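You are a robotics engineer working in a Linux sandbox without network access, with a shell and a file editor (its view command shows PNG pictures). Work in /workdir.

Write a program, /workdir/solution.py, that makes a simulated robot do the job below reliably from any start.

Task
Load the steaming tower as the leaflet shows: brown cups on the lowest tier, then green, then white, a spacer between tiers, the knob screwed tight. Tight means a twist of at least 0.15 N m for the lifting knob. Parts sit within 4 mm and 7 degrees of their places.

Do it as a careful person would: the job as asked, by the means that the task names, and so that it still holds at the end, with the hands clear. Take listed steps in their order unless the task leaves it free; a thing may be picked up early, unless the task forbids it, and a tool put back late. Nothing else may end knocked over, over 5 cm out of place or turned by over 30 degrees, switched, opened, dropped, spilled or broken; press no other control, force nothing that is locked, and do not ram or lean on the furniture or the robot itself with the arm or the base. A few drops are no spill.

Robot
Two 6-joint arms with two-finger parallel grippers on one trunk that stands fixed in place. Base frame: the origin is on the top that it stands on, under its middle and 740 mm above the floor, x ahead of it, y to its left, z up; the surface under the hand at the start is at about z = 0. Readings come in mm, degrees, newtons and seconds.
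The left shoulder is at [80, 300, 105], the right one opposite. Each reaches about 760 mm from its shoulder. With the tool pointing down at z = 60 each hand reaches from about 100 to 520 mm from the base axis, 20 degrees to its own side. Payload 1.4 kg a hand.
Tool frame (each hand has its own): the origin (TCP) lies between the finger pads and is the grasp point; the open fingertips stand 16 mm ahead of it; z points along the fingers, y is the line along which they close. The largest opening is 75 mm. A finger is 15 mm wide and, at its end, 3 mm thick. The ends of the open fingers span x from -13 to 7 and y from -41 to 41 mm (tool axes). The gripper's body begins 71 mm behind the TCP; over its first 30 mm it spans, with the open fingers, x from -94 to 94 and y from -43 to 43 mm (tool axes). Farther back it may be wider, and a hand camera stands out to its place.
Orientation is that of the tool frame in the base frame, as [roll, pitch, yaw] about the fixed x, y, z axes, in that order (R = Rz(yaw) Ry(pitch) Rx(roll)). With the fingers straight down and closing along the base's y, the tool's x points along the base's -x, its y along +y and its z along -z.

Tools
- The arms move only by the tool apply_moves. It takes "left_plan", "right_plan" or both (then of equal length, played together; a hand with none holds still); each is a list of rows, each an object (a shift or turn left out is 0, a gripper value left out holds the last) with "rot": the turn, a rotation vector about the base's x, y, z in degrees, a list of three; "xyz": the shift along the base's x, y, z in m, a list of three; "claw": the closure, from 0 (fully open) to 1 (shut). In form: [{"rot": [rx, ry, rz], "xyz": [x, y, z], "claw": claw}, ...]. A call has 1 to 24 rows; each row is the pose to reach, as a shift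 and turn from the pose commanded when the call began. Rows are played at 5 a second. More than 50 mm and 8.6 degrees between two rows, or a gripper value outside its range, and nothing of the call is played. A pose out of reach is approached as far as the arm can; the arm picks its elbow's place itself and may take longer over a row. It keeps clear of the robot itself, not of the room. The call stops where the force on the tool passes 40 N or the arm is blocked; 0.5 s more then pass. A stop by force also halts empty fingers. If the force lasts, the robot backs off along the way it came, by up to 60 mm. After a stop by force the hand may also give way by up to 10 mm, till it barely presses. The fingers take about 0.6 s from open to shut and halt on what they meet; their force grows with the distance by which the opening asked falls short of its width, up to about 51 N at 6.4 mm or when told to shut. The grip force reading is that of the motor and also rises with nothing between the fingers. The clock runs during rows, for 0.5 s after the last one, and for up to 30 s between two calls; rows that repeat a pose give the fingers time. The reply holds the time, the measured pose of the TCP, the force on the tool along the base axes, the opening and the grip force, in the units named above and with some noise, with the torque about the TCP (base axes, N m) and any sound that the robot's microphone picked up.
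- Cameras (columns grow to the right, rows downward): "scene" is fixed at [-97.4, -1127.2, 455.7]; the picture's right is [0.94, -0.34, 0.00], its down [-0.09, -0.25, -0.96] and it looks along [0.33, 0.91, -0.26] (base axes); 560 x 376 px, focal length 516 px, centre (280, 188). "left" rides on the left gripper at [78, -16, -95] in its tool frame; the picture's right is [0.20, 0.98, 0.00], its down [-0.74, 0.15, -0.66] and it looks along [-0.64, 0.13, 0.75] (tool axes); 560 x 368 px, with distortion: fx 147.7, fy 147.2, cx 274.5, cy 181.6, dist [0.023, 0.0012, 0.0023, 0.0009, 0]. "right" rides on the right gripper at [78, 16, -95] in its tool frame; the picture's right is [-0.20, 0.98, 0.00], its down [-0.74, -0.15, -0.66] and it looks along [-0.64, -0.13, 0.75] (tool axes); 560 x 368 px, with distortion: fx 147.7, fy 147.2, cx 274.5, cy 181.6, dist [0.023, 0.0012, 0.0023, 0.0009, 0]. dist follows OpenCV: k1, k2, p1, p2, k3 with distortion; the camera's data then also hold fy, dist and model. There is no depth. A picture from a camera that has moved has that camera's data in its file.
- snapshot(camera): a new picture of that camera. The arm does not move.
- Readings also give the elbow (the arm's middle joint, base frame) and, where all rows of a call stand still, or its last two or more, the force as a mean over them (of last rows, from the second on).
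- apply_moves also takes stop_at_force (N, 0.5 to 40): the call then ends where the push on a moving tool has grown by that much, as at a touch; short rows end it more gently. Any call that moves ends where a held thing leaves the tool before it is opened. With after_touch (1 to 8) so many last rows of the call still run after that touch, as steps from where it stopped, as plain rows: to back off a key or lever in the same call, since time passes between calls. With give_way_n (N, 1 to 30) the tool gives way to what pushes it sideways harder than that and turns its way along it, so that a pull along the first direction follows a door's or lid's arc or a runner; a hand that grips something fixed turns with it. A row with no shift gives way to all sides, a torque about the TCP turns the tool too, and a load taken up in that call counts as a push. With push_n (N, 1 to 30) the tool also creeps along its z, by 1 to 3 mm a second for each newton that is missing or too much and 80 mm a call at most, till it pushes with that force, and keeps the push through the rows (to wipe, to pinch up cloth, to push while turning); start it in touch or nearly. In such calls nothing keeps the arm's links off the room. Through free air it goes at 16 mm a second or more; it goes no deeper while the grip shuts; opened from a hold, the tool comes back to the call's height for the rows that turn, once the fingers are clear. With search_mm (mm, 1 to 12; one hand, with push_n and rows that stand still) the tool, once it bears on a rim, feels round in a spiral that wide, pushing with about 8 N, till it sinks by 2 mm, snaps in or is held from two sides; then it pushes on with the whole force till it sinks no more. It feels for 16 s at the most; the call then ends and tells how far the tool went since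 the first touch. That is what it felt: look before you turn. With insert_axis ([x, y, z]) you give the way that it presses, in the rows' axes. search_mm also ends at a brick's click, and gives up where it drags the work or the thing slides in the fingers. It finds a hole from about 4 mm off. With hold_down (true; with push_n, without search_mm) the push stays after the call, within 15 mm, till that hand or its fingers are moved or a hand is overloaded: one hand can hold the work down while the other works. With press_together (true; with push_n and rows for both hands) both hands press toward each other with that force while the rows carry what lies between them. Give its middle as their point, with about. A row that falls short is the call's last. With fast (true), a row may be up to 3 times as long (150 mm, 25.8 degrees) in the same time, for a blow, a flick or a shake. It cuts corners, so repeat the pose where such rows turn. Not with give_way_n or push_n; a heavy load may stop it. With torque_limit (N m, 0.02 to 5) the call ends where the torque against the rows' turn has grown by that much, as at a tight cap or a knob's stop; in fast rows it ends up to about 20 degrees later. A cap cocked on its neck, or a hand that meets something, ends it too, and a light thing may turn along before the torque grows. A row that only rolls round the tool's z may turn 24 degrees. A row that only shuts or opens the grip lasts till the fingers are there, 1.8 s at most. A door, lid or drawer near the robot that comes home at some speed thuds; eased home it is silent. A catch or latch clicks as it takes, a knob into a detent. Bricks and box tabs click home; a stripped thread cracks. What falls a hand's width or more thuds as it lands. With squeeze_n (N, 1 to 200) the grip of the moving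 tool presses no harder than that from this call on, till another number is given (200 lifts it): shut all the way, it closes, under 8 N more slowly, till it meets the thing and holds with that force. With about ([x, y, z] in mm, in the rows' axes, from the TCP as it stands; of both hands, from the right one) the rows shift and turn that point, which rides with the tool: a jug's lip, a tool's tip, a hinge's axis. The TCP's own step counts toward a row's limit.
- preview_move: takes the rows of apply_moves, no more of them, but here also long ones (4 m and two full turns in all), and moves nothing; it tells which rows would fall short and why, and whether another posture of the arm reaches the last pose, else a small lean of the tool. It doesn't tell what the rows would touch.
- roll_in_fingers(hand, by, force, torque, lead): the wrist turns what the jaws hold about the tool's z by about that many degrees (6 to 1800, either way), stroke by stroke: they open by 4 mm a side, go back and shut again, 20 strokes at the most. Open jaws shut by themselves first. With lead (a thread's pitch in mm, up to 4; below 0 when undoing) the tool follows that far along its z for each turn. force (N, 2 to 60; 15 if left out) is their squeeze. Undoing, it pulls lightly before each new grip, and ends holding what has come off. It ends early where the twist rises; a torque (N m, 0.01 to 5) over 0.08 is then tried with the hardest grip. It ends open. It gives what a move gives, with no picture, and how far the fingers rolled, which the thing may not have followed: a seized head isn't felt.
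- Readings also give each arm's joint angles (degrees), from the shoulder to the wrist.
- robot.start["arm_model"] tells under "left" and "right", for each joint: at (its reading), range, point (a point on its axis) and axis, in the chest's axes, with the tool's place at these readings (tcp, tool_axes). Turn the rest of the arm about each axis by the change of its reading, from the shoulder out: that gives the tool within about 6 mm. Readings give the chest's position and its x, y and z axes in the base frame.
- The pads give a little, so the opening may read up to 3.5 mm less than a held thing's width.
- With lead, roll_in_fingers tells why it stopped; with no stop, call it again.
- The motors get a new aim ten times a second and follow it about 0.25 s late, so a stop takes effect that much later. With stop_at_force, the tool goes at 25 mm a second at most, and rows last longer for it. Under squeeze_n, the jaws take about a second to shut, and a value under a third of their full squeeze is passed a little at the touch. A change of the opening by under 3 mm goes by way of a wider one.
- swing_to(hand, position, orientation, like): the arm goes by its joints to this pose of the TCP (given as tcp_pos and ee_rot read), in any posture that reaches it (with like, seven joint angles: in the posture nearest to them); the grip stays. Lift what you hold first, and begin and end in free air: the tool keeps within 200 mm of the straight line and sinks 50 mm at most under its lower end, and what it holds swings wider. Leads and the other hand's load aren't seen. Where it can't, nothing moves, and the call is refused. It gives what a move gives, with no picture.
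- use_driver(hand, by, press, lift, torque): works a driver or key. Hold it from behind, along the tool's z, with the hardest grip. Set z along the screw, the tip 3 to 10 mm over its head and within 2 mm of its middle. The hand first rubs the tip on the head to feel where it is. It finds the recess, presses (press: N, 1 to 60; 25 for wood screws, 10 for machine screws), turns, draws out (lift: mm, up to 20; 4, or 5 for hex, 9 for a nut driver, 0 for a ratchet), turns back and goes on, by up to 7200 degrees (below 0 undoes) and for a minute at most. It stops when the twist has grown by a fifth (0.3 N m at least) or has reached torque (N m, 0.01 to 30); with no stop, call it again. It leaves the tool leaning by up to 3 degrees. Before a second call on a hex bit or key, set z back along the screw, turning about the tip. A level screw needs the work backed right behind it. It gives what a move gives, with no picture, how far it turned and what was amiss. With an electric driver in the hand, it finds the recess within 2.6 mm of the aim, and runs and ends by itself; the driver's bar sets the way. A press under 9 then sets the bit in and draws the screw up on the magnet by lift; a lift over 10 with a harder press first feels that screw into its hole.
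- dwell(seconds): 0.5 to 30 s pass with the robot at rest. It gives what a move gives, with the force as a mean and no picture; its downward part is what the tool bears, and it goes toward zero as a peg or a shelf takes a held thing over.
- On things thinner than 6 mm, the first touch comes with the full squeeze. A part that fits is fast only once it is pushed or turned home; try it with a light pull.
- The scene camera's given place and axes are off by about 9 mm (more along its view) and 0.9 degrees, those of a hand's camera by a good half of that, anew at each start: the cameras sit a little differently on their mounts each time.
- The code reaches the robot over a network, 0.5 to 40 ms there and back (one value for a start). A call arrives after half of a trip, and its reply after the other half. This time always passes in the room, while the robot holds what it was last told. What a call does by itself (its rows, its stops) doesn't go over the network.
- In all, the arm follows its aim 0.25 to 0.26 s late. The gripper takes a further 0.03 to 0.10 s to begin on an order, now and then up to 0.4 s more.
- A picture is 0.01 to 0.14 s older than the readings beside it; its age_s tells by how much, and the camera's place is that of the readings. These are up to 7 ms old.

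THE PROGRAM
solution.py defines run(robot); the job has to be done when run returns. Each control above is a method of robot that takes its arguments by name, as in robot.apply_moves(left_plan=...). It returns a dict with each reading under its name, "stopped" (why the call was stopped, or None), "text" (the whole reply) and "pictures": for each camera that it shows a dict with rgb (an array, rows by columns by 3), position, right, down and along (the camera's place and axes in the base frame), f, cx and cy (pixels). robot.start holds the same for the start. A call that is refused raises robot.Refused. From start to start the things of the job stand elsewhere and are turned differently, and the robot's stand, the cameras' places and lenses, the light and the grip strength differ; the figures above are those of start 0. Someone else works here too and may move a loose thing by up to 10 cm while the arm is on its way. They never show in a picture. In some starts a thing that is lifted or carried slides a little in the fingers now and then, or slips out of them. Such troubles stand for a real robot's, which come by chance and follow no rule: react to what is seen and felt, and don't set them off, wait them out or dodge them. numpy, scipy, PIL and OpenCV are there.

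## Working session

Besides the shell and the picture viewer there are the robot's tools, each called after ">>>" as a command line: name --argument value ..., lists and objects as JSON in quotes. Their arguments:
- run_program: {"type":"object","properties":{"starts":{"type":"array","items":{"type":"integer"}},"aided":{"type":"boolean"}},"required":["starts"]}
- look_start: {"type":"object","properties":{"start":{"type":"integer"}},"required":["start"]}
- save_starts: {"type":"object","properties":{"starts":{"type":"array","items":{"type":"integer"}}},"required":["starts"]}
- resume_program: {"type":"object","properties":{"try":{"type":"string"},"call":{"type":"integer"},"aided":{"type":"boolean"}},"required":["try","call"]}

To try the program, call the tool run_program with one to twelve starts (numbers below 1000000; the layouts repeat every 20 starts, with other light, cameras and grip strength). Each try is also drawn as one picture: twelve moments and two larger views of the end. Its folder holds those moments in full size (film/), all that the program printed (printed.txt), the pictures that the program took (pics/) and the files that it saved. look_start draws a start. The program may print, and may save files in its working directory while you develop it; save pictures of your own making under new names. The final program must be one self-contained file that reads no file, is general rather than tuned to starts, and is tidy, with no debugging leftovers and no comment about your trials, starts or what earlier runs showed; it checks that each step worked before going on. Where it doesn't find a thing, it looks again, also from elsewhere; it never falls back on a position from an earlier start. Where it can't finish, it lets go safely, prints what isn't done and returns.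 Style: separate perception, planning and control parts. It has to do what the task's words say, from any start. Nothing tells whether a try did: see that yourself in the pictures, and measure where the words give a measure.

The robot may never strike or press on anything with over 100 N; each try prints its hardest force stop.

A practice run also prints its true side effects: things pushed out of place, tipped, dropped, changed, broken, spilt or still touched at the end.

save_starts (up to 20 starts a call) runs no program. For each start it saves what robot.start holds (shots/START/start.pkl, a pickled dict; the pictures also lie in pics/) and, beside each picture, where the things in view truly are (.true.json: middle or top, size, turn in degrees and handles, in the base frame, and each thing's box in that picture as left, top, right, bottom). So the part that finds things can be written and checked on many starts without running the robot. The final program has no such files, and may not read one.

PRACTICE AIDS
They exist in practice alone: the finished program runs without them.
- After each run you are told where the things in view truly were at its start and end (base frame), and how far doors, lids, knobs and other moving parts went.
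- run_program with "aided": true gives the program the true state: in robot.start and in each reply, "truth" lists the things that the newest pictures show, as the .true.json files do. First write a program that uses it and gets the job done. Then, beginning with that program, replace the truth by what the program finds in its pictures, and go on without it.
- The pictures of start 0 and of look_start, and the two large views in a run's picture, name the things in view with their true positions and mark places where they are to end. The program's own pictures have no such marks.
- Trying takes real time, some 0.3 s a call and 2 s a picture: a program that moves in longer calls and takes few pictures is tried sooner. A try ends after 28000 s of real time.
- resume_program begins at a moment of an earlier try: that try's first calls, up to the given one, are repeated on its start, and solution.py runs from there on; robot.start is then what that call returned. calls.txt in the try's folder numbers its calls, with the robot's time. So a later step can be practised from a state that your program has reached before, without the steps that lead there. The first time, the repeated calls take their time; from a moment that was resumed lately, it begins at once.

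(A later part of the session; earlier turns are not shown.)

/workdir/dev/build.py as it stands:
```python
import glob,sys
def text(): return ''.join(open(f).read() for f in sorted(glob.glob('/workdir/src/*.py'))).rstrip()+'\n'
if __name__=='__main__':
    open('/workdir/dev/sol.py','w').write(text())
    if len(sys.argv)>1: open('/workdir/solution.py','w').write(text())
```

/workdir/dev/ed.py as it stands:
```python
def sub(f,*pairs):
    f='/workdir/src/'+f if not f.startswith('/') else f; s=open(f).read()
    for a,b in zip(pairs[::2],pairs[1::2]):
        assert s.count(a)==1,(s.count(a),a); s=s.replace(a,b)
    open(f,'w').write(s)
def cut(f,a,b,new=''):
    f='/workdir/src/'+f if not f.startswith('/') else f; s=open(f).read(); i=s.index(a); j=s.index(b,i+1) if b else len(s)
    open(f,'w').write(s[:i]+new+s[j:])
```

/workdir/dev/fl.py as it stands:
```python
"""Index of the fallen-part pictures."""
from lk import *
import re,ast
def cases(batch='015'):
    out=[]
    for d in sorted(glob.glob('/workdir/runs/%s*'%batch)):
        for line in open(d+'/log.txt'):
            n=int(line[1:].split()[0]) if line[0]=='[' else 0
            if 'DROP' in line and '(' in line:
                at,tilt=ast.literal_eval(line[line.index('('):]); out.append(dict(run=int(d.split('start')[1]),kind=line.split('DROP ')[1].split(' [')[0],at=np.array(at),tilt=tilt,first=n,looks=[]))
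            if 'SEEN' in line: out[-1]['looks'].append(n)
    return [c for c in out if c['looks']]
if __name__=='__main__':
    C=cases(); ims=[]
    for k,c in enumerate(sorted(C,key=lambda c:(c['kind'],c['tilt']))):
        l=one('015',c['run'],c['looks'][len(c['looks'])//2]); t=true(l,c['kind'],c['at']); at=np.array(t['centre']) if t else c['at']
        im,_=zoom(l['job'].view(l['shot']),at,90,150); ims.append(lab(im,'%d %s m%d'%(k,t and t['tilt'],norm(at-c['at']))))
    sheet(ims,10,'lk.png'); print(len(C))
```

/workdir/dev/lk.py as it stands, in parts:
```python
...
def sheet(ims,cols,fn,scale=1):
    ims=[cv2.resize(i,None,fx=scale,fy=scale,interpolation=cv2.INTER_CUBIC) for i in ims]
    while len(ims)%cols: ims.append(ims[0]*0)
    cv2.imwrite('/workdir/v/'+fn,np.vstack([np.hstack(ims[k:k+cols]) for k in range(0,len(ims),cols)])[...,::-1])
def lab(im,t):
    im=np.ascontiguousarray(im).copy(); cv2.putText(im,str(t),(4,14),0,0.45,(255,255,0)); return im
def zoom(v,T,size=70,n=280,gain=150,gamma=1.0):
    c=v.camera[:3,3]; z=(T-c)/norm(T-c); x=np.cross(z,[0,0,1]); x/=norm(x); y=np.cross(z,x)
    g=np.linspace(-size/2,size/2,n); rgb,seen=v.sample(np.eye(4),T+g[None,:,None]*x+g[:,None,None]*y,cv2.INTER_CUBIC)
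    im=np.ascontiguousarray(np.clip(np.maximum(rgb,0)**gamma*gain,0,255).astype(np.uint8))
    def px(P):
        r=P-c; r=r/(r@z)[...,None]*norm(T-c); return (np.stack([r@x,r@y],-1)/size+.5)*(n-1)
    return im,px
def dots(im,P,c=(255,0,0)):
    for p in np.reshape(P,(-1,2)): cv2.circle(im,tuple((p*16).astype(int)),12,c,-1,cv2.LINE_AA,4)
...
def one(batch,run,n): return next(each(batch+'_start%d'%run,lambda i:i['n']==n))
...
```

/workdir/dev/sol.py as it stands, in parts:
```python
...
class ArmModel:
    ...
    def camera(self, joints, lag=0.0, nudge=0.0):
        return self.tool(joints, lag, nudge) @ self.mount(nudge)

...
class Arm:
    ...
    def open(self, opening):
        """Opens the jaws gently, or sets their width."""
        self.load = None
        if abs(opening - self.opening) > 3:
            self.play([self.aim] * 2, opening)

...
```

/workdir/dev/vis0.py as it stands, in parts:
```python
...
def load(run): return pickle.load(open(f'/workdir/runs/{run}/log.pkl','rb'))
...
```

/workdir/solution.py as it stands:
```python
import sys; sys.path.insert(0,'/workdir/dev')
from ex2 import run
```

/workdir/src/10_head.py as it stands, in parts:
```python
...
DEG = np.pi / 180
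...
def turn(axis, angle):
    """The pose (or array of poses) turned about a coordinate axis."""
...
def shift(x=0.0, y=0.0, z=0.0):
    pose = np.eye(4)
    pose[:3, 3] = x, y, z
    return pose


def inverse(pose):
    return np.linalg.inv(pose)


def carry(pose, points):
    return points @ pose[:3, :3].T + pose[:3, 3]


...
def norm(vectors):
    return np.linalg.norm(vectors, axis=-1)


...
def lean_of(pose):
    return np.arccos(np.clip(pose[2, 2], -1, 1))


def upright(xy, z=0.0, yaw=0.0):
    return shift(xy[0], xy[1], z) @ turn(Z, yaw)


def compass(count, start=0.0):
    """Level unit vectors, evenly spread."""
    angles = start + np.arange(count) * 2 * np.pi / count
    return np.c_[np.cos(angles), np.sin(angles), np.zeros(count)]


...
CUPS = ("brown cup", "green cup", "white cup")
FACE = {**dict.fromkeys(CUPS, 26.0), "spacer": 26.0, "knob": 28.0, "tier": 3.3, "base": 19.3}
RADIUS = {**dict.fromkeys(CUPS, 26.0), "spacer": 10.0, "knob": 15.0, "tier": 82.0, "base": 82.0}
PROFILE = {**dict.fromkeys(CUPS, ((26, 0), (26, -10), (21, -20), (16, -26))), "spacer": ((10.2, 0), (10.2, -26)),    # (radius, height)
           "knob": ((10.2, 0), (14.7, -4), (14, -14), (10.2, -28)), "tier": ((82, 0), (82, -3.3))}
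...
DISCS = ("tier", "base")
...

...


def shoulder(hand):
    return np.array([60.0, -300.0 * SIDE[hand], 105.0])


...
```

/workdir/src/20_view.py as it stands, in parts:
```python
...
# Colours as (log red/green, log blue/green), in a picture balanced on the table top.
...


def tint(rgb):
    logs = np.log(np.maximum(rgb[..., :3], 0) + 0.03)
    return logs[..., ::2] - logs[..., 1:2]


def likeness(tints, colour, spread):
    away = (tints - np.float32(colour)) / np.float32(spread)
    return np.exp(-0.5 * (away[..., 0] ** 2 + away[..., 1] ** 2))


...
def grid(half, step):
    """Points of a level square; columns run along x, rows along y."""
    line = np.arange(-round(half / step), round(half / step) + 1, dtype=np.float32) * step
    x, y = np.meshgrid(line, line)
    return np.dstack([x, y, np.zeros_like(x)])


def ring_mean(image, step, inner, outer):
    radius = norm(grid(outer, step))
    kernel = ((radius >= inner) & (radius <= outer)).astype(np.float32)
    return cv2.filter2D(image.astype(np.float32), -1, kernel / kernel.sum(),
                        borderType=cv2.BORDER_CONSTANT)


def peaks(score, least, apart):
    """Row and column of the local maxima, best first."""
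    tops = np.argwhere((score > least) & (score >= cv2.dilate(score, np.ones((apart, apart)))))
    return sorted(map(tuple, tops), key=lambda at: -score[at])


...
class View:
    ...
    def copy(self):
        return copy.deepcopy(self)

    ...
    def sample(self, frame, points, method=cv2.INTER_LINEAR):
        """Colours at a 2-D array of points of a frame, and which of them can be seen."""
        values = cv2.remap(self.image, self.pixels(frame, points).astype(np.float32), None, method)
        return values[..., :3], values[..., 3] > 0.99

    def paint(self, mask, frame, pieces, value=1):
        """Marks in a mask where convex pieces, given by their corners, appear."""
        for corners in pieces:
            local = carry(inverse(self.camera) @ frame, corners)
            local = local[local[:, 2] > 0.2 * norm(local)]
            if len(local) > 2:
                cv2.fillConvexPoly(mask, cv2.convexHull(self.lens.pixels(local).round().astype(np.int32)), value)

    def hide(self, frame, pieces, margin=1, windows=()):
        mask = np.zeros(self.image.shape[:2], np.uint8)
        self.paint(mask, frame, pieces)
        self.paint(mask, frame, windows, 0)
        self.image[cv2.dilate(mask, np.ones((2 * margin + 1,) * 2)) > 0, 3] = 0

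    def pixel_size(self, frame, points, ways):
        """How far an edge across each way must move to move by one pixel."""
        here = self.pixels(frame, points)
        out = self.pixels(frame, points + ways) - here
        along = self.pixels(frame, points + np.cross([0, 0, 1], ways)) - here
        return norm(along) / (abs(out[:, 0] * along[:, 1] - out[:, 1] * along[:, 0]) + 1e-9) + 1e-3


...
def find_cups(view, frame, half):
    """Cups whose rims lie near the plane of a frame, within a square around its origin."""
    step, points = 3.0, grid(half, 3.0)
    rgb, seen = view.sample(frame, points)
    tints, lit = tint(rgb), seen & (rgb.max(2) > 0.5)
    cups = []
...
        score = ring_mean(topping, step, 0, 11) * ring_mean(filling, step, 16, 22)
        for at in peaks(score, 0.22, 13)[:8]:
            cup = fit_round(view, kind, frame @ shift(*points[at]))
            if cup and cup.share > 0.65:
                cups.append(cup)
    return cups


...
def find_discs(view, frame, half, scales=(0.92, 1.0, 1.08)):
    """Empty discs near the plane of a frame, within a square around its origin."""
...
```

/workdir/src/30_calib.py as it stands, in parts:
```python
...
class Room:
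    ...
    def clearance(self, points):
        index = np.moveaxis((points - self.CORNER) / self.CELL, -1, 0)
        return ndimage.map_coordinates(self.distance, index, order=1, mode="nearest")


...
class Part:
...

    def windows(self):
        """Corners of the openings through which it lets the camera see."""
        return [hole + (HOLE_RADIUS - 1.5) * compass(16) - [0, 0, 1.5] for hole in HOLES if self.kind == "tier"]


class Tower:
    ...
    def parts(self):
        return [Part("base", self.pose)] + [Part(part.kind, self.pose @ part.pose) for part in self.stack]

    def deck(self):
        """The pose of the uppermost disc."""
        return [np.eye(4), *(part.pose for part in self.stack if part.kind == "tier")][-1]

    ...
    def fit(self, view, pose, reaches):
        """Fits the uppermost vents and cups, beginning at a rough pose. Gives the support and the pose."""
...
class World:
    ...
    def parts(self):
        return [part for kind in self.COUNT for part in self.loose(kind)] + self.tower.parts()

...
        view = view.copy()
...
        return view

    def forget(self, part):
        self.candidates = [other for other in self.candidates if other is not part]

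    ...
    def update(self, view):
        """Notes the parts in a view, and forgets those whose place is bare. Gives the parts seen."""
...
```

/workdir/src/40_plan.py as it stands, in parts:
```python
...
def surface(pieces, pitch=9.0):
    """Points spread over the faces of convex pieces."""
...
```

```bash
cd /workdir/dev; cat > ../src/35_fallen.py <<'E'

# ======================================================================================
# Perception: parts that have fallen over
# ======================================================================================

PORTRAIT_STEP, PORTRAIT_ANGLE, PORTRAIT_DISTANCE = 0.1, 5 * DEG, 150.0     # the step is in radii of the part


def middle_of(kind, pose):
    return carry(pose, np.array([0, 0, -FACE[kind] / 2]))


def facing(point, way):
    """A frame at a point whose z axis runs along a way."""
    return shift(*point) @ turn(Z, np.arctan2(way[1], way[0])) @ turn(Y, np.arctan2(norm(way[:2]), way[2]))


@functools.cache
def portraits(kind):
    """How a part looks as its axis is turned ever farther from the eye, toward x.

    Gives points as complex numbers, and for each angle their labels (0 for what is round the
    part, then as in COLOURS) and their weights."""
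    points = grid(1.4, PORTRAIT_STEP) * RADIUS[kind]
    regions = [shell(kind), 23.5 * compass(24) - [0, 0, 1], 12.5 * compass(24) - [0, 0, 1.5]][:len(COLOURS[kind])]
    labels, weights = [], []
    for angle in np.arange(0, np.pi + 1e-6, PORTRAIT_ANGLE):
        outside = []
        for region in regions if angle < 82 * DEG else regions[:1]:
            corners = carry(turn(Y, angle) @ shift(z=FACE[kind] / 2), region)
            sides = ConvexHull(corners[:, :2] / (1 - corners[:, 2:] / PORTRAIT_DISTANCE)).equations
            outside.append((points[..., :2] @ sides[:, :2].T + sides[:, 2]).max(-1).ravel())
        body, halo = np.clip(0.5 - outside[0] / 2, 0, 1), np.clip(2 - abs(outside[0] - 3) / 2, 0, 1)
        labels.append((np.array(outside) < 0).sum(0))
        weights.append(body / body.sum() - halo / halo.sum())
    return (points @ [1, 1j, 0]).ravel(), np.array(labels), np.array(weights)


def colour_evidence(view, kind, frame, points):
    """How well points have any of a part's colours, and each of them; and which can be seen."""
    rgb, seen = view.sample(frame, points)
    layers = [np.minimum(1.3 * likeness(tint(rgb), *colour), 1) for colour in COLOURS[kind]]
    return np.array([np.max(layers, axis=0), *layers]), seen


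class Glimpse:
    """The piece of a view round a point, against which poses of a part are tried."""

    HALF = 70

    def __init__(self, view, kind, point):
        way = view.camera[:3, 3] - point
        self.kind, self.frame, self.distance = kind, facing(point, way), norm(way)
        layers, seen = colour_evidence(view, kind, self.frame, grid(self.HALF, 1))
        self.evidence = np.where(seen, layers, 0.4)

    def scores(self, middles, axes):
        """1 for a perfect likeness, about 0 for none."""
        points, labels, weights = portraits(self.kind)
        middles, axes = carry(inverse(self.frame), middles), axes @ self.frame[:3, :3]
        angle = (np.arccos(np.clip(axes[:, 2], -1, 1)) / PORTRAIT_ANGLE).round().astype(int)
        places = (middles @ [1, 1j, 0])[:, None] + np.outer(np.exp(1j * np.angle(axes @ [1, 1j, 0])), points)
        places /= 1 - middles[:, 2:] / self.distance
        rows, columns = (np.clip(c + self.HALF + 0.5, 0, 2 * self.HALF).astype(int) for c in (places.imag, places.real))
        return (weights[angle] * self.evidence[labels[angle], rows, columns]).sum(1)


def fit_fallen(views, kind, point, count=400):
    """The pose near a point that best explains some views, and its score; a part is likeliest on the table."""
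    random = np.random.default_rng(0)
    middles, axes = np.array([point]), np.zeros((1, 3))
    for spreads in ((9, 6, 4, 3), (2.5, 2, 1.5, 1, 0.7, 0.5)):
        glimpses = [Glimpse(view, kind, middles[0]) for view in views]
        for spread in spreads:
            parents, steps = np.arange(count) % len(axes), random.normal(0, spread, (2, count, 3))
            middles = np.vstack([middles, middles[parents] + steps[0]])
            axes = np.vstack([axes + 1e-9, axes[parents] + steps[1] / 12])
            axes /= norm(axes)[:, None]
            radii, heights = np.array(PROFILE[kind]).T
            lowest = middles[:, 2] + (np.outer(axes[:, 2], heights + FACE[kind] / 2)
                                      - np.outer(norm(axes[:, :2]), radii)).min(1)
            scores = np.mean([glimpse.scores(middles, axes) for glimpse in glimpses], axis=0)
            scores -= np.maximum(-0.01 * lowest, 0.003 * np.minimum(lowest, 10))
            best = np.argsort(-scores)[:count // 10]
            middles, axes = middles[best], axes[best]
    return facing(middles[0], axes[0]) @ shift(z=FACE[kind] / 2), scores.max()


def find_fallen(view, kind, world):
    """Rough poses of parts that lie anyhow on the table or the tower, the likeliest first.

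    The known parts must be masked in the view."""
    under = carry(view.camera, np.array([0, 0, 120.0]))
    if kind == "tier":
        return [disc.pose for height in (15, 40) for disc in find_discs(view, upright(under, height), 400)]
    step, radius, found = 3.0, RADIUS[kind], []
    for frame, half in ((upright(under), 330), (world.tower.pose @ world.tower.deck(), 110)):
        frame, points = frame @ shift(z=0.8 * radius), grid(half, step)
        layers, seen = colour_evidence(view, kind, frame, points)
        stain = layers[0] * seen
        score = (ring_mean(stain, step, 0, 0.8 * radius) - ring_mean(stain, step, 1.8 * radius, 2.2 * radius)
                 ) * (world.room.clearance(carry(frame, points)) > 0)
        found += [fit_fallen([view], kind, carry(frame, points[at]), 150) for at in peaks(score, 0.35, 15)[:3]]
    return [pose for pose, score in sorted(found, key=lambda fit: -fit[1]) if score > 0.5]

E
python - <<'E'
from ed import *
sub('20_view.py','''TABLE, WHITE = (-0.2, -0.07), (0.0, 0.0)
YELLOW, ORANGE, LIME = (0.12, -0.76), (0.56, -0.57), (-0.18, -0.32)
''','''TABLE = (-0.2, -0.07)
# The colour, and its spread, of a part's wall and of a cup's filling and topping.
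GREY = ((0, 0), 0.09)
COLOURS = {"brown cup": (((0.44, -0.42), 0.2), GREY, ((0.12, -0.76), (0.14, 0.25))),
           "green cup": (((-0.47, -0.24), 0.11), ((-0.18, -0.32), (0.08, 0.13)), GREY),
           "white cup": (GREY, GREY, ((0.56, -0.57), 0.18)),
           "spacer": (GREY,), "knob": (GREY,)}
''','''    white = likeness(tints, WHITE, 0.09) * lit
    patterns = ((likeness(tints, YELLOW, (0.14, 0.25)) * lit, white),
                (white, likeness(tints, LIME, (0.08, 0.13)) * lit),
                (likeness(tints, ORANGE, 0.18) * lit, white))
    cups = []
    for kind, (topping, filling) in zip(CUPS, patterns):
''','''    cups = []
    for kind in CUPS:
        filling, topping = (likeness(tints, *colour) * lit for colour in COLOURS[kind][1:])
''')
cut('30_calib.py','    def shell(self)','    def windows')
sub('10_head.py','((26, 0), (26, -10), (16, -26))','((26, 0), (26, -10), (21, -20), (16, -26))','''def shoulder(hand):''','''def shell(kind):
    """Rings of points on a part's surface."""
    return np.vstack([radius * compass(24) + [0, 0, z] for radius, z in PROFILE[kind]])


def shoulder(hand):''')
sub('40_plan.py','np.vstack(part.shell())','shell(part.kind)')
sub('30_calib.py','''    def forget(self, part):''','''    def masked(self, view, kind):
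        """The view without the known parts that could be mistaken for one of a kind."""
        view = view.copy()
        for part in self.parts():
            if part.kind not in DISCS:
                view.hide(part.pose, [shell(part.kind)], 2)
            elif kind not in CUPS[:2]:
                view.hide(part.pose, part.corners(2), 2, part.windows())
        return view

    def forget(self, part):''')
E
python build.py; cat > t14.py <<'E'
from fl import *
import time
C=sorted(cases(),key=lambda c:(c['kind'],c['tilt'])); ims=[]
for k,c in enumerate(C):
    V=[]; room=None; P=[]; t0=time.time()
    for n in [c['first']]+c['looks']:
        l=one('015',c['run'],n); j=l['job']; w=j.world; w.room=room=room or pickle.load(open(l['dir']+'/room.pkl','rb')); v=j.view(l['shot']); w.update(v)
        w.candidates=[p for p in w.candidates if p.votes>1]
        V.append(w.masked(v,c['kind'])); F=find_fallen(V[-1],c['kind'],w); P.append([int(norm(middle_of(c['kind'],p)-c['at'])) for p in F])
    t1=time.time(); pose,s=fit_fallen(V[1:],c['kind'],c['at']+[6,-6,3]); 
    print(k,c['kind'][:5],c['tilt'],'fit %.0f'%(lean_of(pose)/DEG),'s %.2f'%s,(middle_of(c['kind'],pose)-c['at']).round(1),P,'%.1f %.1f'%(t1-t0,time.time()-t1))
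    im,px=zoom(V[len(V)//2],c['at'],90,150); dots(im,px(carry(pose,shell(c['kind'])[:24]))); dots(im,px(carry(pose,shell(c['kind'])[-24:])),(0,0,255)); ims.append(lab(im,k))
sheet(ims,10,'lk.png')
E
python t14.py
```

```text
0 brown 47 fit 49 s 0.38 [1.1 0.9 2. ] [[2], [], [252], []] 1.2 0.2
1 brown 50 fit 51 s 0.53 [ 0.4  1.6 -0.2] [[5], [0], [2], []] 0.8 0.1
2 brown 50 fit 50 s 0.39 [0.6 0.2 2.1] [[4], [1], [], [1]] 0.9 0.2
3 brown 50 fit 49 s 0.38 [ 1.1 -1.1  1.8] [[3], [2], [], []] 1.0 0.1
4 brown 50 fit 47 s 0.36 [ 0.6 -1.3  1.5] [[], [], [], []] 1.1 0.2
5 brown 50 fit 52 s 0.50 [ 1.3 -0.4  1.2] [[4], [], [2], []] 1.0 0.1
6 brown 50 fit 54 s 0.22 [ 1.3 -4.   0.1] [[], [], [], []] 1.0 0.1
7 brown 50 fit 50 s 0.54 [-4.2 -3.1  0.2] [[5], [5], [5], [3]] 0.8 0.1
8 brown 50 fit 53 s 0.40 [-2.2 -1.6  1.9] [[3], [2], [], [4]] 1.0 0.1
9 brown 60 fit 58 s 0.32 [ 0.4 -0.3  2. ] [[], [], [], []] 1.0 0.1
10 brown 148 fit 113 s 0.12 [13.2  1.8  3.8] [[], [34], [], []] 1.0 0.1
11 brown 180 fit 173 s 0.55 [-0.3  2.5  3.4] [[], [], [14, 15, 26], [14]] 1.1 0.1
12 green 10 fit 10 s 0.29 [ 2.4 -0.4 -0.4] [[], [], [], []] 1.1 0.2
13 green 50 fit 51 s 0.55 [ 0.8  1.1 -0.1] [[2], [0], [1], [1]] 1.0 0.2
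14 green 50 fit 52 s 0.54 [ 1.4 -0.2 -0.1] [[4], [1], [], [2]] 1.0 0.2
15 green 50 fit 53 s 0.56 [-4.1 -1.9  0.8] [[7], [6], [5], [5]] 0.8 0.2
16 green 67 fit 67 s 0.03 [ 3.7  0.1 -3.6] [[], [], [], []] 1.1 0.2
17 green 90 fit 90 s 0.62 [-1.1  0.3 -0.1] [[], [1], [1], [168]] 0.8 0.2
18 green 143 fit 138 s 0.57 [-1.6  2.5  0.9] [[], [5], [8], [6]] 0.9 0.2
19 green 180 fit 109 s 0.32 [ 4.4  0.6 -3.4] [[], [], [], []] 1.1 0.2
20 green 180 fit 172 s 0.72 [ 1.5 -0.7  3.6] [[6], [5], [4], [5]] 0.8 0.2
21 green 180 fit 167 s 0.67 [12.5  3.7  5.1] [[4], [14], [15], [15]] 0.8 0.2
22 space 90 fit 110 s 0.57 [ 0.5 -0.1  3.9] [[], [28, 28, 282], [14, 6], [25, 405]] 1.0 0.2
23 space 90 fit 107 s 0.63 [2.1 1.2 4.3] [[], [34, 19, 75, 75], [6, 10, 76, 76], [7, 8, 78]] 1.0 0.1
24 space 90 fit 78 s 0.68 [0.4 0.2 5.1] [[], [5, 113], [8, 246], [2]] 0.9 0.2
25 space 90 fit 75 s 0.67 [0.6 0.6 5.3] [[], [6, 232], [4, 288], [5]] 0.8 0.1
26 space 90 fit 130 s 0.65 [ 0.4 -0.1  7.8] [[], [9, 179, 154], [20]] 0.6 0.1
27 space 90 fit 84 s 0.59 [0.7 1.2 1.4] [[], [6, 8, 234], [9, 8, 176, 174, 308], [6, 9]] 1.0 0.2
28 space 90 fit 99 s 0.61 [1.6 0.3 5. ] [[42], [6, 6], [34, 8], [363, 388, 18]] 0.8 0.2
29 space 90 fit 69 s 0.53 [-2.4  0.1  4.5] [[293], [64], [3, 5], [3, 4, 59]] 1.0 0.2
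30 space 180 fit 23 s 0.42 [ 1.7 -0.5  8.1] [[], [], [], [386]] 0.9 0.1
31 white 0 fit 65 s 0.10 [-13.4  20.    2.6] [[], [], [], []] 1.0 0.1
32 white 50 fit 41 s 0.68 [-0.1  0.2  0.4] [[7], [7], [7], [5, 214]] 1.0 0.1
33 white 50 fit 43 s 0.74 [ 0.7 -0.  -0.1] [[2], [1, 322], [2], [3]] 0.8 0.1
34 white 50 fit 42 s 0.73 [ 0.5 -0.4  0.2] [[3], [2], [5], [2, 238]] 0.9 0.1
35 white 50 fit 40 s 0.68 [ 0.7 -0.1  1.3] [[], [1], [1], [6]] 0.9 0.1
36 white 50 fit 43 s 0.69 [ 0.2  0.7 -0. ] [[4], [1], [4], [3]] 0.8 0.1
37 white 90 fit 94 s 0.80 [-4.4 -3.   2. ] [[155, 169, 17], [6], [6, 153, 163], [8, 163]] 1.0 0.1
38 white 180 fit 162 s 0.73 [-5.6 -2.1  7.4] [[8, 16], [11, 9, 273], [20, 19], [18, 269]] 0.9 0.1
```

View /workdir/v/lk.png

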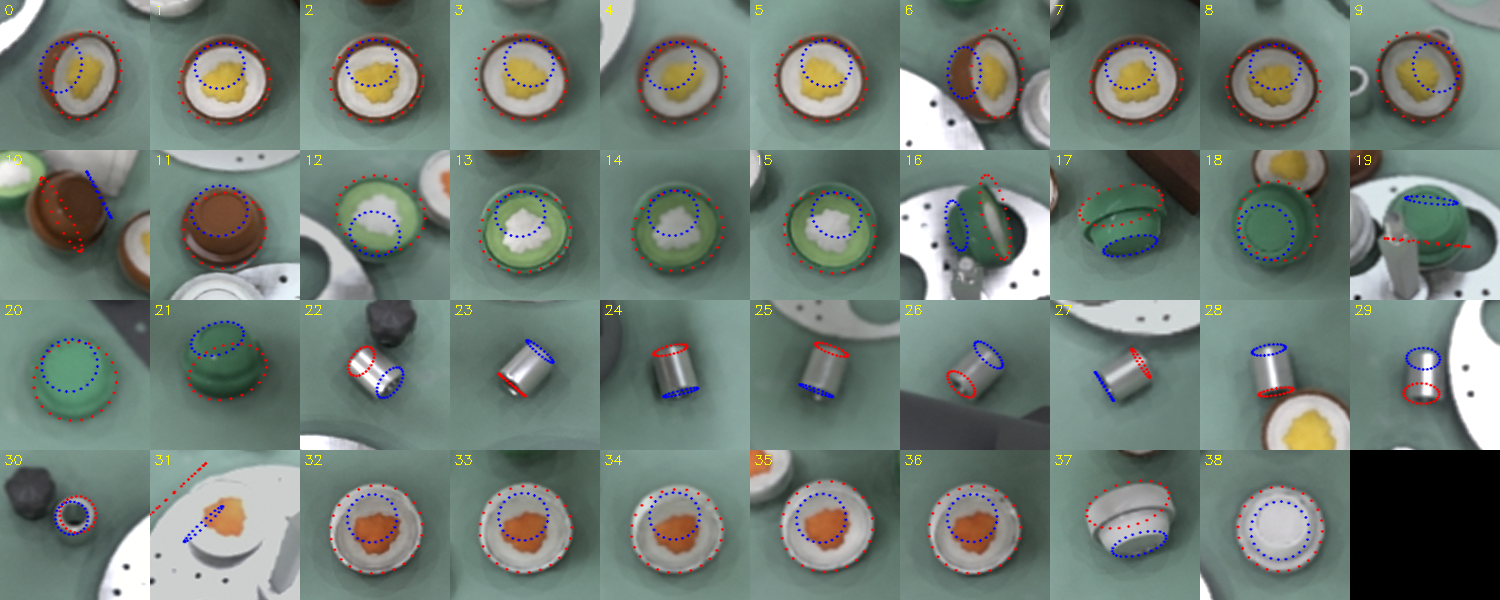

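```bash
cd /workdir/dev; python - <<'E'
from ed import *
cut('30_calib.py','    def masked(','    def forget','''    def masked(self, view):
        """The view with the known parts masked, where they show their own colours."""
        view, tints = view.copy(), tint(view.image)
        for kind in self.COUNT:
            mask = np.zeros(tints.shape[:2], np.uint8)
            for part in self.parts():
                if part.kind == kind:
                    mask |= view.cover(part.pose, part.corners(2) if kind in DISCS else [shell(kind)], part.windows())
            own = np.any([likeness(tints, *colour) > 0.15 for colour in COLOURS.get(kind, [GREY])], axis=0)
            view.image[ndimage.binary_dilation(own & ndimage.binary_dilation(mask, iterations=3)), 3] = 0
        return view

''')
cut('20_view.py','    def hide(','    def pixel_size','''    def cover(self, frame, pieces, windows=()):
        mask = np.zeros(self.image.shape[:2], np.uint8)
        self.paint(mask, frame, pieces)
        self.paint(mask, frame, windows, 0)
        return mask

    def hide(self, frame, pieces, margin=1, windows=()):
        self.image[cv2.dilate(self.cover(frame, pieces, windows), np.ones((2 * margin + 1,) * 2)) > 0, 3] = 0

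''')
sub('35_fallen.py','''their labels (0 for what is round the
    part, then as in COLOURS) and their weights."""''','''their labels (as in COLOURS) and
    their weights, which are negative round the part."""''','''        labels.append((np.array(outside) < 0).sum(0))
''','''        labels.append((np.array(outside)[1:] < 0).sum(0))
        body *= 1 + 2 * (labels[-1] == 2)
''','''    """How well points have any of a part's colours, and each of them; and which can be seen."""''','''    """How well points have each of a part's colours, and which of them can be seen."""''',
'''    layers = [np.minimum(1.3 * likeness(tint(rgb), *colour), 1) for colour in COLOURS[kind]]
    return np.array([np.max(layers, axis=0), *layers]), seen''','''    return np.array([np.minimum(1.5 * likeness(tint(rgb), *colour), 1) for colour in COLOURS[kind]]), seen''','stain = layers[0] * seen','stain = layers.max(0) * seen','peaks(score, 0.35, 15)','peaks(score, 0.25, 15)','score > 0.5]','score > 0.4]',
'''# the step is in radii of the part
''','''# the step is in radii of the part
RESTS = {**dict.fromkeys(CUPS, (0, 50, 90, 180)), "spacer": (0, 90), "knob": (0, 75, 180)}    # leans in degrees
''')
cut('35_fallen.py','def fit_fallen','def find_fallen','''def rest_height(kind, axes):
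    """How high a part's middle is over its lowest point."""
    radii, heights = np.array(PROFILE[kind]).T
    return (np.outer(norm(axes[:, :2]), radii) - np.outer(axes[:, 2], heights + FACE[kind] / 2)).max(1)


def laid_down(kind, middles, axes):
    """The nearest middles and axes with which a part rests on the table."""
    leans = np.array(RESTS[kind]) * DEG
    leans = leans[abs(np.arccos(axes[:, 2:]) - leans).argmin(1)] + 1e-6
    axes = np.c_[axes[:, :2] * (np.sin(leans) / norm(axes[:, :2]))[:, None], np.cos(leans)]
    return np.c_[middles[:, :2], rest_height(kind, axes)], axes


def fit_fallen(views, kind, point, count=500):
    """The pose near a point that best explains some views, and its score."""
    random, fits = np.random.default_rng(0), []
    for resting in (True, False):
        middles, axes = np.array([point]), np.full((1, 3), 1e-6)
        for spreads in ((9, 6, 4, 3), (3, 2, 1.5, 1, 0.7, 0.5)):
            glimpses = [Glimpse(view, kind, middles[0]) for view in views]
            for spread in spreads:
                parents, steps = np.arange(count) % len(axes), random.normal(0, spread, (2, count, 3))
                middles = np.vstack([middles, middles[parents] + steps[0]])
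                axes = np.vstack([axes, axes[parents] + steps[1] / 10])
                axes /= norm(axes)[:, None]
                if resting:
                    middles, axes = laid_down(kind, middles, axes)
                middles[:, 2] = np.maximum(middles[:, 2], rest_height(kind, axes))
                scores = np.mean([glimpse.scores(middles, axes) for glimpse in glimpses], axis=0)
                best = np.argsort(-scores)[:count // 10]
                middles, axes = middles[best], axes[best]
        fits.append((facing(middles[0], axes[0]) @ shift(z=FACE[kind] / 2), scores.max() * (1 if resting else 0.85)))
    return max(fits, key=lambda fit: fit[1])


''')
sub('/workdir/dev/t14.py',"w.masked(v,c['kind'])","w.masked(v)",",'%.1f %.1f'%(t1-t0,time.time()-t1))",")")
E
python build.py; python t14.py
```

```text
0 brown 47 fit 50 s 0.73 [ 0.9  1.  -0.4] [[4], [1, 256], [249, 260], [1]]
1 brown 50 fit 50 s 0.78 [ 0.3  0.1 -0.4] [[4], [0], [0], [0]]
2 brown 50 fit 50 s 0.57 [ 0.7 -0.4 -0.4] [[5], [0], [], [1]]
3 brown 50 fit 50 s 0.55 [ 1.2 -1.5 -0.4] [[6], [3], [], [2]]
4 brown 50 fit 50 s 0.68 [ 1.5 -0.3 -0.4] [[16], [1, 1], [1], []]
5 brown 50 fit 50 s 0.75 [ 1.5 -0.3 -0.4] [[5], [1], [1], [2]]
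6 brown 50 fit 50 s 0.60 [-2.8 -3.  -0.4] [[5, 8], [4], [3], [3]]
7 brown 50 fit 50 s 0.77 [-3.8 -3.  -0.4] [[9], [6], [4], [4]]
8 brown 50 fit 50 s 0.57 [-2.5 -1.4 -0.4] [[2, 259], [2], [244], [2]]
9 brown 60 fit 50 s 0.57 [ 1.2 -1.1 -2.4] [[], [2, 3], [3, 3], [2]]
10 brown 148 fit 134 s 0.47 [10.3  3.4  2.8] [[2], [25], [9], [10, 326]]
11 brown 180 fit 180 s 0.77 [0.6 2.3 0. ] [[], [2, 2], [3, 3], [2, 2]]
12 green 10 fit 0 s 0.55 [ 3.5 -0.  -3. ] [[202, 246], [4, 4, 435, 331], [4, 5, 230, 421], [293, 459, 3, 390]]
13 green 50 fit 50 s 0.78 [ 0.5  0.5 -0.4] [[5, 353, 236], [1, 278, 186], [0, 358, 182], [1, 403, 211]]
14 green 50 fit 50 s 0.75 [ 1.1  0.4 -0.4] [[7, 297, 220], [1, 326, 200], [8, 335], [1, 351, 207]]
15 green 50 fit 50 s 0.77 [-4.3 -2.7 -0.4] [[7, 395, 77], [5, 151], [5, 219, 74], [4, 336, 218]]
16 green 67 fit 90 s 0.32 [-1.9  1.8 -5. ] [[170, 220, 444], [402, 297, 9], [180, 400, 385, 6], [340, 438, 280]]
17 green 90 fit 90 s 0.84 [-0.7  0.4  0. ] [[1, 327], [0, 399, 321], [1, 164], [166, 223, 246]]
18 green 143 fit 150 s 0.67 [-1.   1.8  2.2] [[8, 265, 425], [6, 205, 325], [6, 405, 405], [8, 206, 365]]
19 green 180 fit 135 s 0.42 [ 6.7  1.  -4.4] [[6, 6, 434, 394], [20, 20, 403, 367], [8, 8, 404, 223], [20, 20, 306, 424]]
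20 green 180 fit 180 s 0.82 [ 0.1 -1.4  0. ] [[0, 473, 269], [2, 296, 225], [1, 89, 266], [2, 64, 318]]
21 green 180 fit 171 s 0.74 [11.4  3.1  7.2] [[5, 96, 104], [17, 223, 197], [14, 190, 374], [16, 164, 303]]
22 space 90 fit 90 s 0.54 [1.1 1.5 0.2] [[], [34, 1, 291], [1, 1], [1, 457]]
23 space 90 fit 90 s 0.58 [3.5 2.4 0.2] [[220], [29, 30, 80, 80], [6, 5, 79, 79, 316], [4, 4, 78, 79]]
24 space 90 fit 90 s 0.61 [0.5 1.8 0.2] [[261], [3, 116, 336], [3, 249], [2, 115]]
25 space 90 fit 95 s 0.59 [-0.3  0.6  6.1] [[141, 443], [2, 241], [3, 299, 390], [4]]
26 space 90 fit 90 s 0.58 [2.1 0.5 0.2] [[479, 420], [2, 188, 154], [3, 149]]
27 space 90 fit 90 s 0.57 [0.3 0.8 0.2] [[378, 206, 205], [3, 4, 237, 157, 171, 134], [178, 178, 1, 1, 308, 158], [1, 1, 179, 178]]
28 space 90 fit 90 s 0.51 [ 2.1 -1.1  0.2] [[43], [1, 0, 218], [3, 3], [390, 360, 23]]
29 space 90 fit 90 s 0.46 [-3.9  0.5  0.2] [[286], [58, 293], [3, 2], [5, 5, 59, 364]]
30 space 180 fit 162 s 0.36 [ 0.6 -0.6 10. ] [[118], [16, 11], [236, 20], [394, 416]]
31 white 0 fit 50 s 0.13 [ 3.2 11.3  0.6] [[], [359, 351], [347, 187], [346, 214, 187]]
32 white 50 fit 50 s 0.62 [ 0.3  0.5 -0.4] [[7], [1, 213], [0], [1, 217, 320]]
33 white 50 fit 50 s 0.68 [ 0.8  0.2 -0.4] [[4], [1, 325], [0], [1]]
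34 white 50 fit 50 s 0.65 [ 0.8 -0.5 -0.4] [[], [1, 228], [1], [1, 221]]
35 white 50 fit 50 s 0.59 [ 0.8  0.1 -0.4] [[5], [0, 288], [2, 317], [1, 211]]
36 white 50 fit 50 s 0.62 [ 0.4  1.8 -0.4] [[6], [0, 174], [1, 297, 253], [1, 149]]
37 white 90 fit 90 s 0.78 [-4.1 -2.9  0. ] [[172, 155, 5], [6, 332, 331], [4, 154, 154], [4, 176]]
38 white 180 fit 172 s 0.60 [-4.6 -2.1 10.1] [[6, 23, 188], [16, 16, 279], [24, 21], [21, 265, 408]]
```

View /workdir/v/lk.png

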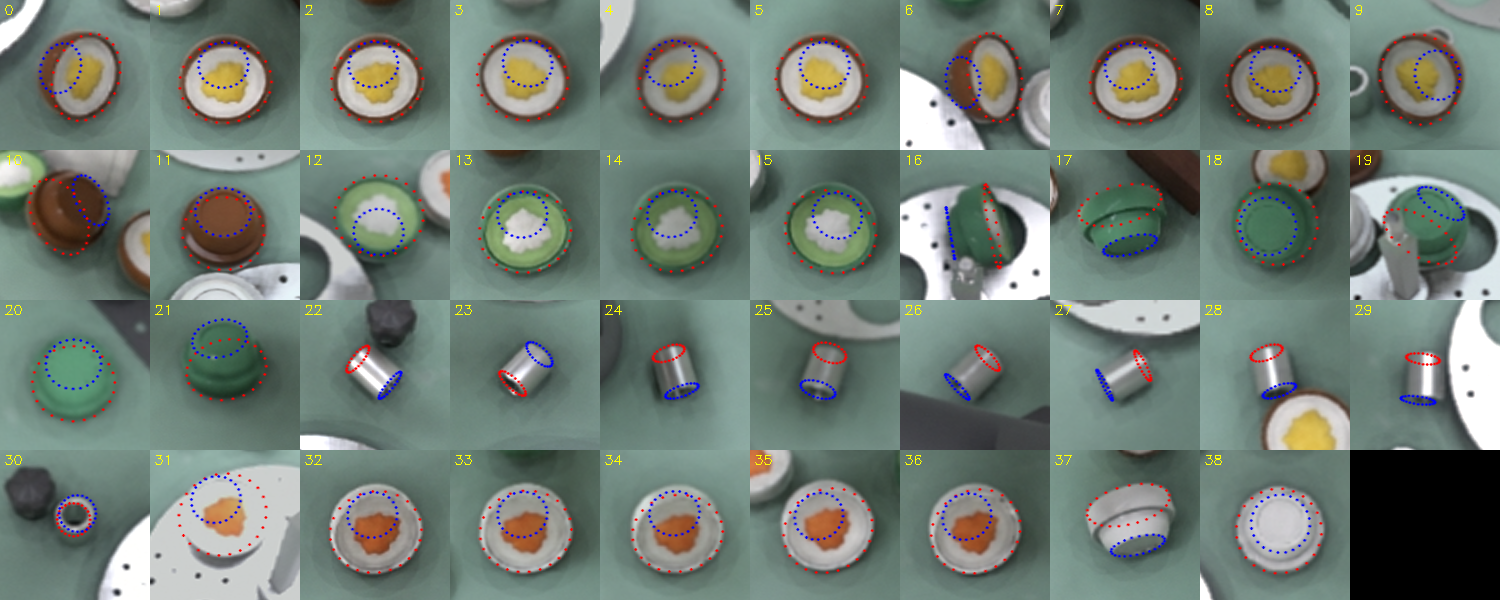

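```bash
cd /workdir/dev; python - <<'E'
from ed import *
sub('30_calib.py','''    def masked(self, view):
        """The view with the known parts masked, where they show their own colours."""''','''    def masked(self, view, sought):
        """The view with the known parts masked that may be mistaken for the sought kind."""''','''        for kind in self.COUNT:
            mask =''','''        for kind in CUPS if sought in CUPS[:2] else self.COUNT:
            mask =''')
sub('35_fallen.py','stain = layers.max(0) * seen','stain = layers[[colour != GREY or kind not in CUPS[:2] for colour in COLOURS[kind]]].max(0) * seen',
'np.minimum(1.5 * likeness(tint(rgb), *colour), 1)','np.clip(1.8 * likeness(tint(rgb), *colour) - 0.3, 0, 1)')
sub('/workdir/dev/t14.py',"w.masked(v)","w.masked(v,c['kind'])")
E
python build.py; cat > q.py <<'E'
from fl import *
C=sorted(cases(),key=lambda c:(c['kind'],c['tilt'])); ims=[]
for k in (21,38,19,16):
    c=C[k]; V=[]
    for n in c['looks']:
        l=one('015',c['run'],n); j=l['job']; w=j.world; v=j.view(l['shot']); w.update(v); w.candidates=[p for p in w.candidates if p.votes>1]; V.append(w.masked(v,c['kind']))
    pose,s=fit_fallen(V,c['kind'],c['at']); print(k,c['run'],c['at'],lean_of(pose)/DEG,s,middle_of(c['kind'],pose)-c['at'])
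    for v in V:
        v.image[v.image[...,3]==0,0]=1.5; im,px=zoom(v,c['at'],100,200); dots(im,px(carry(pose,shell(c['kind'])[:24]))); dots(im,px(carry(pose,shell(c['kind'])[-24:])),(0,0,255)); ims.append(lab(im,k))
sheet(ims,6,'lk.png')
E
python q.py
```

```text
21 132 [ 606. -132.   13.] 179.99994270167375 0.7630109378545873 [15.56  3.29  0.  ]
38 135 [ 369. -274.   13.] 165.44365694055767 0.7437059845352056 [-5.45 -2.51  9.17]
19 131 [338.  25.  32.] 136.10691651979815 0.6473934391669951 [ 5.99  0.68 -3.45]
16 135 [ 359. -143.   31.] 69.94898234109472 0.598200740036657 [-2.16 -2.13 -0.49]
```

View /workdir/v/lk.png

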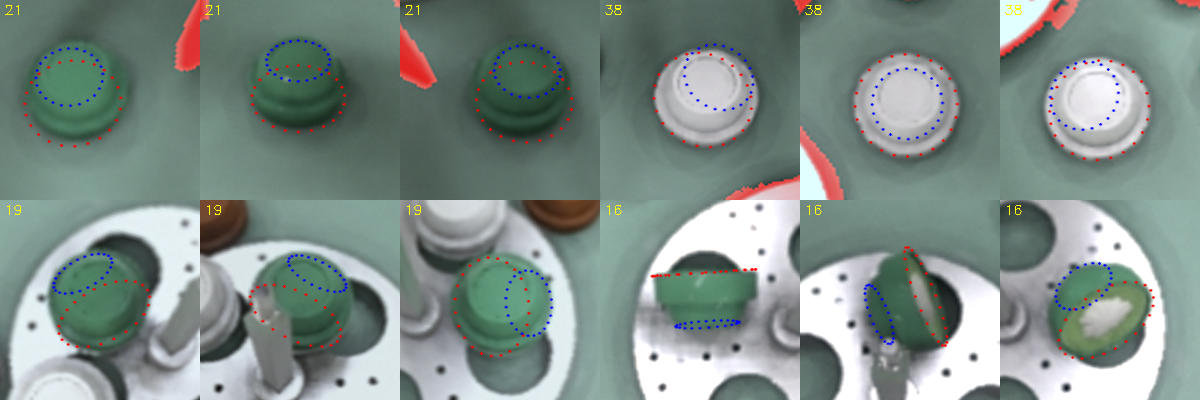

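```bash
cd /workdir/dev; cat > q.py <<'E'
from fl import *
import sol
C=sorted(cases(),key=lambda c:(c['kind'],c['tilt'])); D={}
for k in (11,17,18,19,20,21,37,38,16,10):
    c=C[k]; V=D[k]=[]
    for n in c['looks']:
        l=one('015',c['run'],n); j=l['job']; w=j.world; v=j.view(l['shot']); w.update(v); w.candidates=[p for p in w.candidates if p.votes>1]; V.append(w.masked(v,c['kind']))
for top in (26,):
 for mid in ((21,-20),(21,-23),(20,-24),(21,-25),(22.5,-22)):
  for foot in (14,17):
    for kind in CUPS: PROFILE[kind]=((top,0),(top,-10),mid,(foot,-26))
    portraits.cache_clear(); R=[fit_fallen(V,C[k]['kind'],C[k]['at']) for k,V in D.items()]
    print(top,mid,foot,'%.3f'%np.mean([s for _,s in R]),[(int(lean_of(p)/DEG+.5)-C[k]['tilt'],int((middle_of(CUPS[0],p)-C[k]['at'])[2])) for (p,s),k in zip(R,D)])
l=one('015',C[37]['run'],C[37]['looks'][1]); ims=[]
for k in (37,17):
  pose,_=fit_fallen(D[k],C[k]['kind'],C[k]['at'])
  for v in D[k]:
    im,px=zoom(v,middle_of(CUPS[0],pose),70,280); dots(im,px(carry(pose,np.vstack([r*compass(24)+[0,0,z] for r,z in ((26,0),(26,-10),(21,-20),(16,-26))])))); ims.append(im)
sheet(ims,3,'lk.png')
E
python q.py
```

```text
26 (21, -20) 14 0.730 [(0, 0), (0, 0), (-2, 0), (-44, -2), (0, 0), (-14, 5), (0, 0), (-12, 7), (1, 0), (-7, 3)]
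26 (21, -20) 17 0.729 [(0, 0), (0, 0), (16, 0), (-46, -3), (0, 0), (0, 0), (0, 0), (-9, 9), (4, -2), (-58, 1)]
26 (21, -23) 14 0.732 [(0, 0), (0, 0), (9, -1), (-43, -3), (0, 0), (0, 0), (0, 0), (0, 0), (3, 0), (-58, 1)]
26 (21, -23) 17 0.732 [(0, 0), (0, 0), (10, 0), (-47, -1), (0, 0), (0, 0), (0, 0), (0, 0), (4, -1), (-58, 1)]
26 (20, -24) 14 0.731 [(0, 0), (0, 0), (27, 1), (-46, -4), (0, 0), (0, 0), (0, 0), (0, 0), (4, -4), (-58, 1)]
26 (20, -24) 17 0.731 [(0, 0), (0, 0), (3, 0), (-45, -3), (0, 0), (0, 0), (0, 0), (0, 0), (1, 0), (-58, 1)]
26 (21, -25) 14 0.731 [(0, 0), (0, 0), (9, -1), (0, -18), (0, 0), (0, 0), (0, 0), (0, 0), (4, -2), (-58, 1)]
26 (21, -25) 17 0.729 [(0, 0), (0, 0), (8, -2), (0, -18), (0, 0), (0, 0), (0, 0), (0, 0), (4, -1), (-58, 1)]
26 (22.5, -22) 14 0.732 [(0, 0), (0, 0), (9, -1), (-43, -3), (0, 0), (0, 0), (0, 0), (0, 0), (1, 0), (-58, 1)]
26 (22.5, -22) 17 0.732 [(0, 0), (0, 0), (9, -1), (0, -18), (0, 0), (0, 0), (0, 0), (0, 0), (3, -2), (-58, 1)]
```

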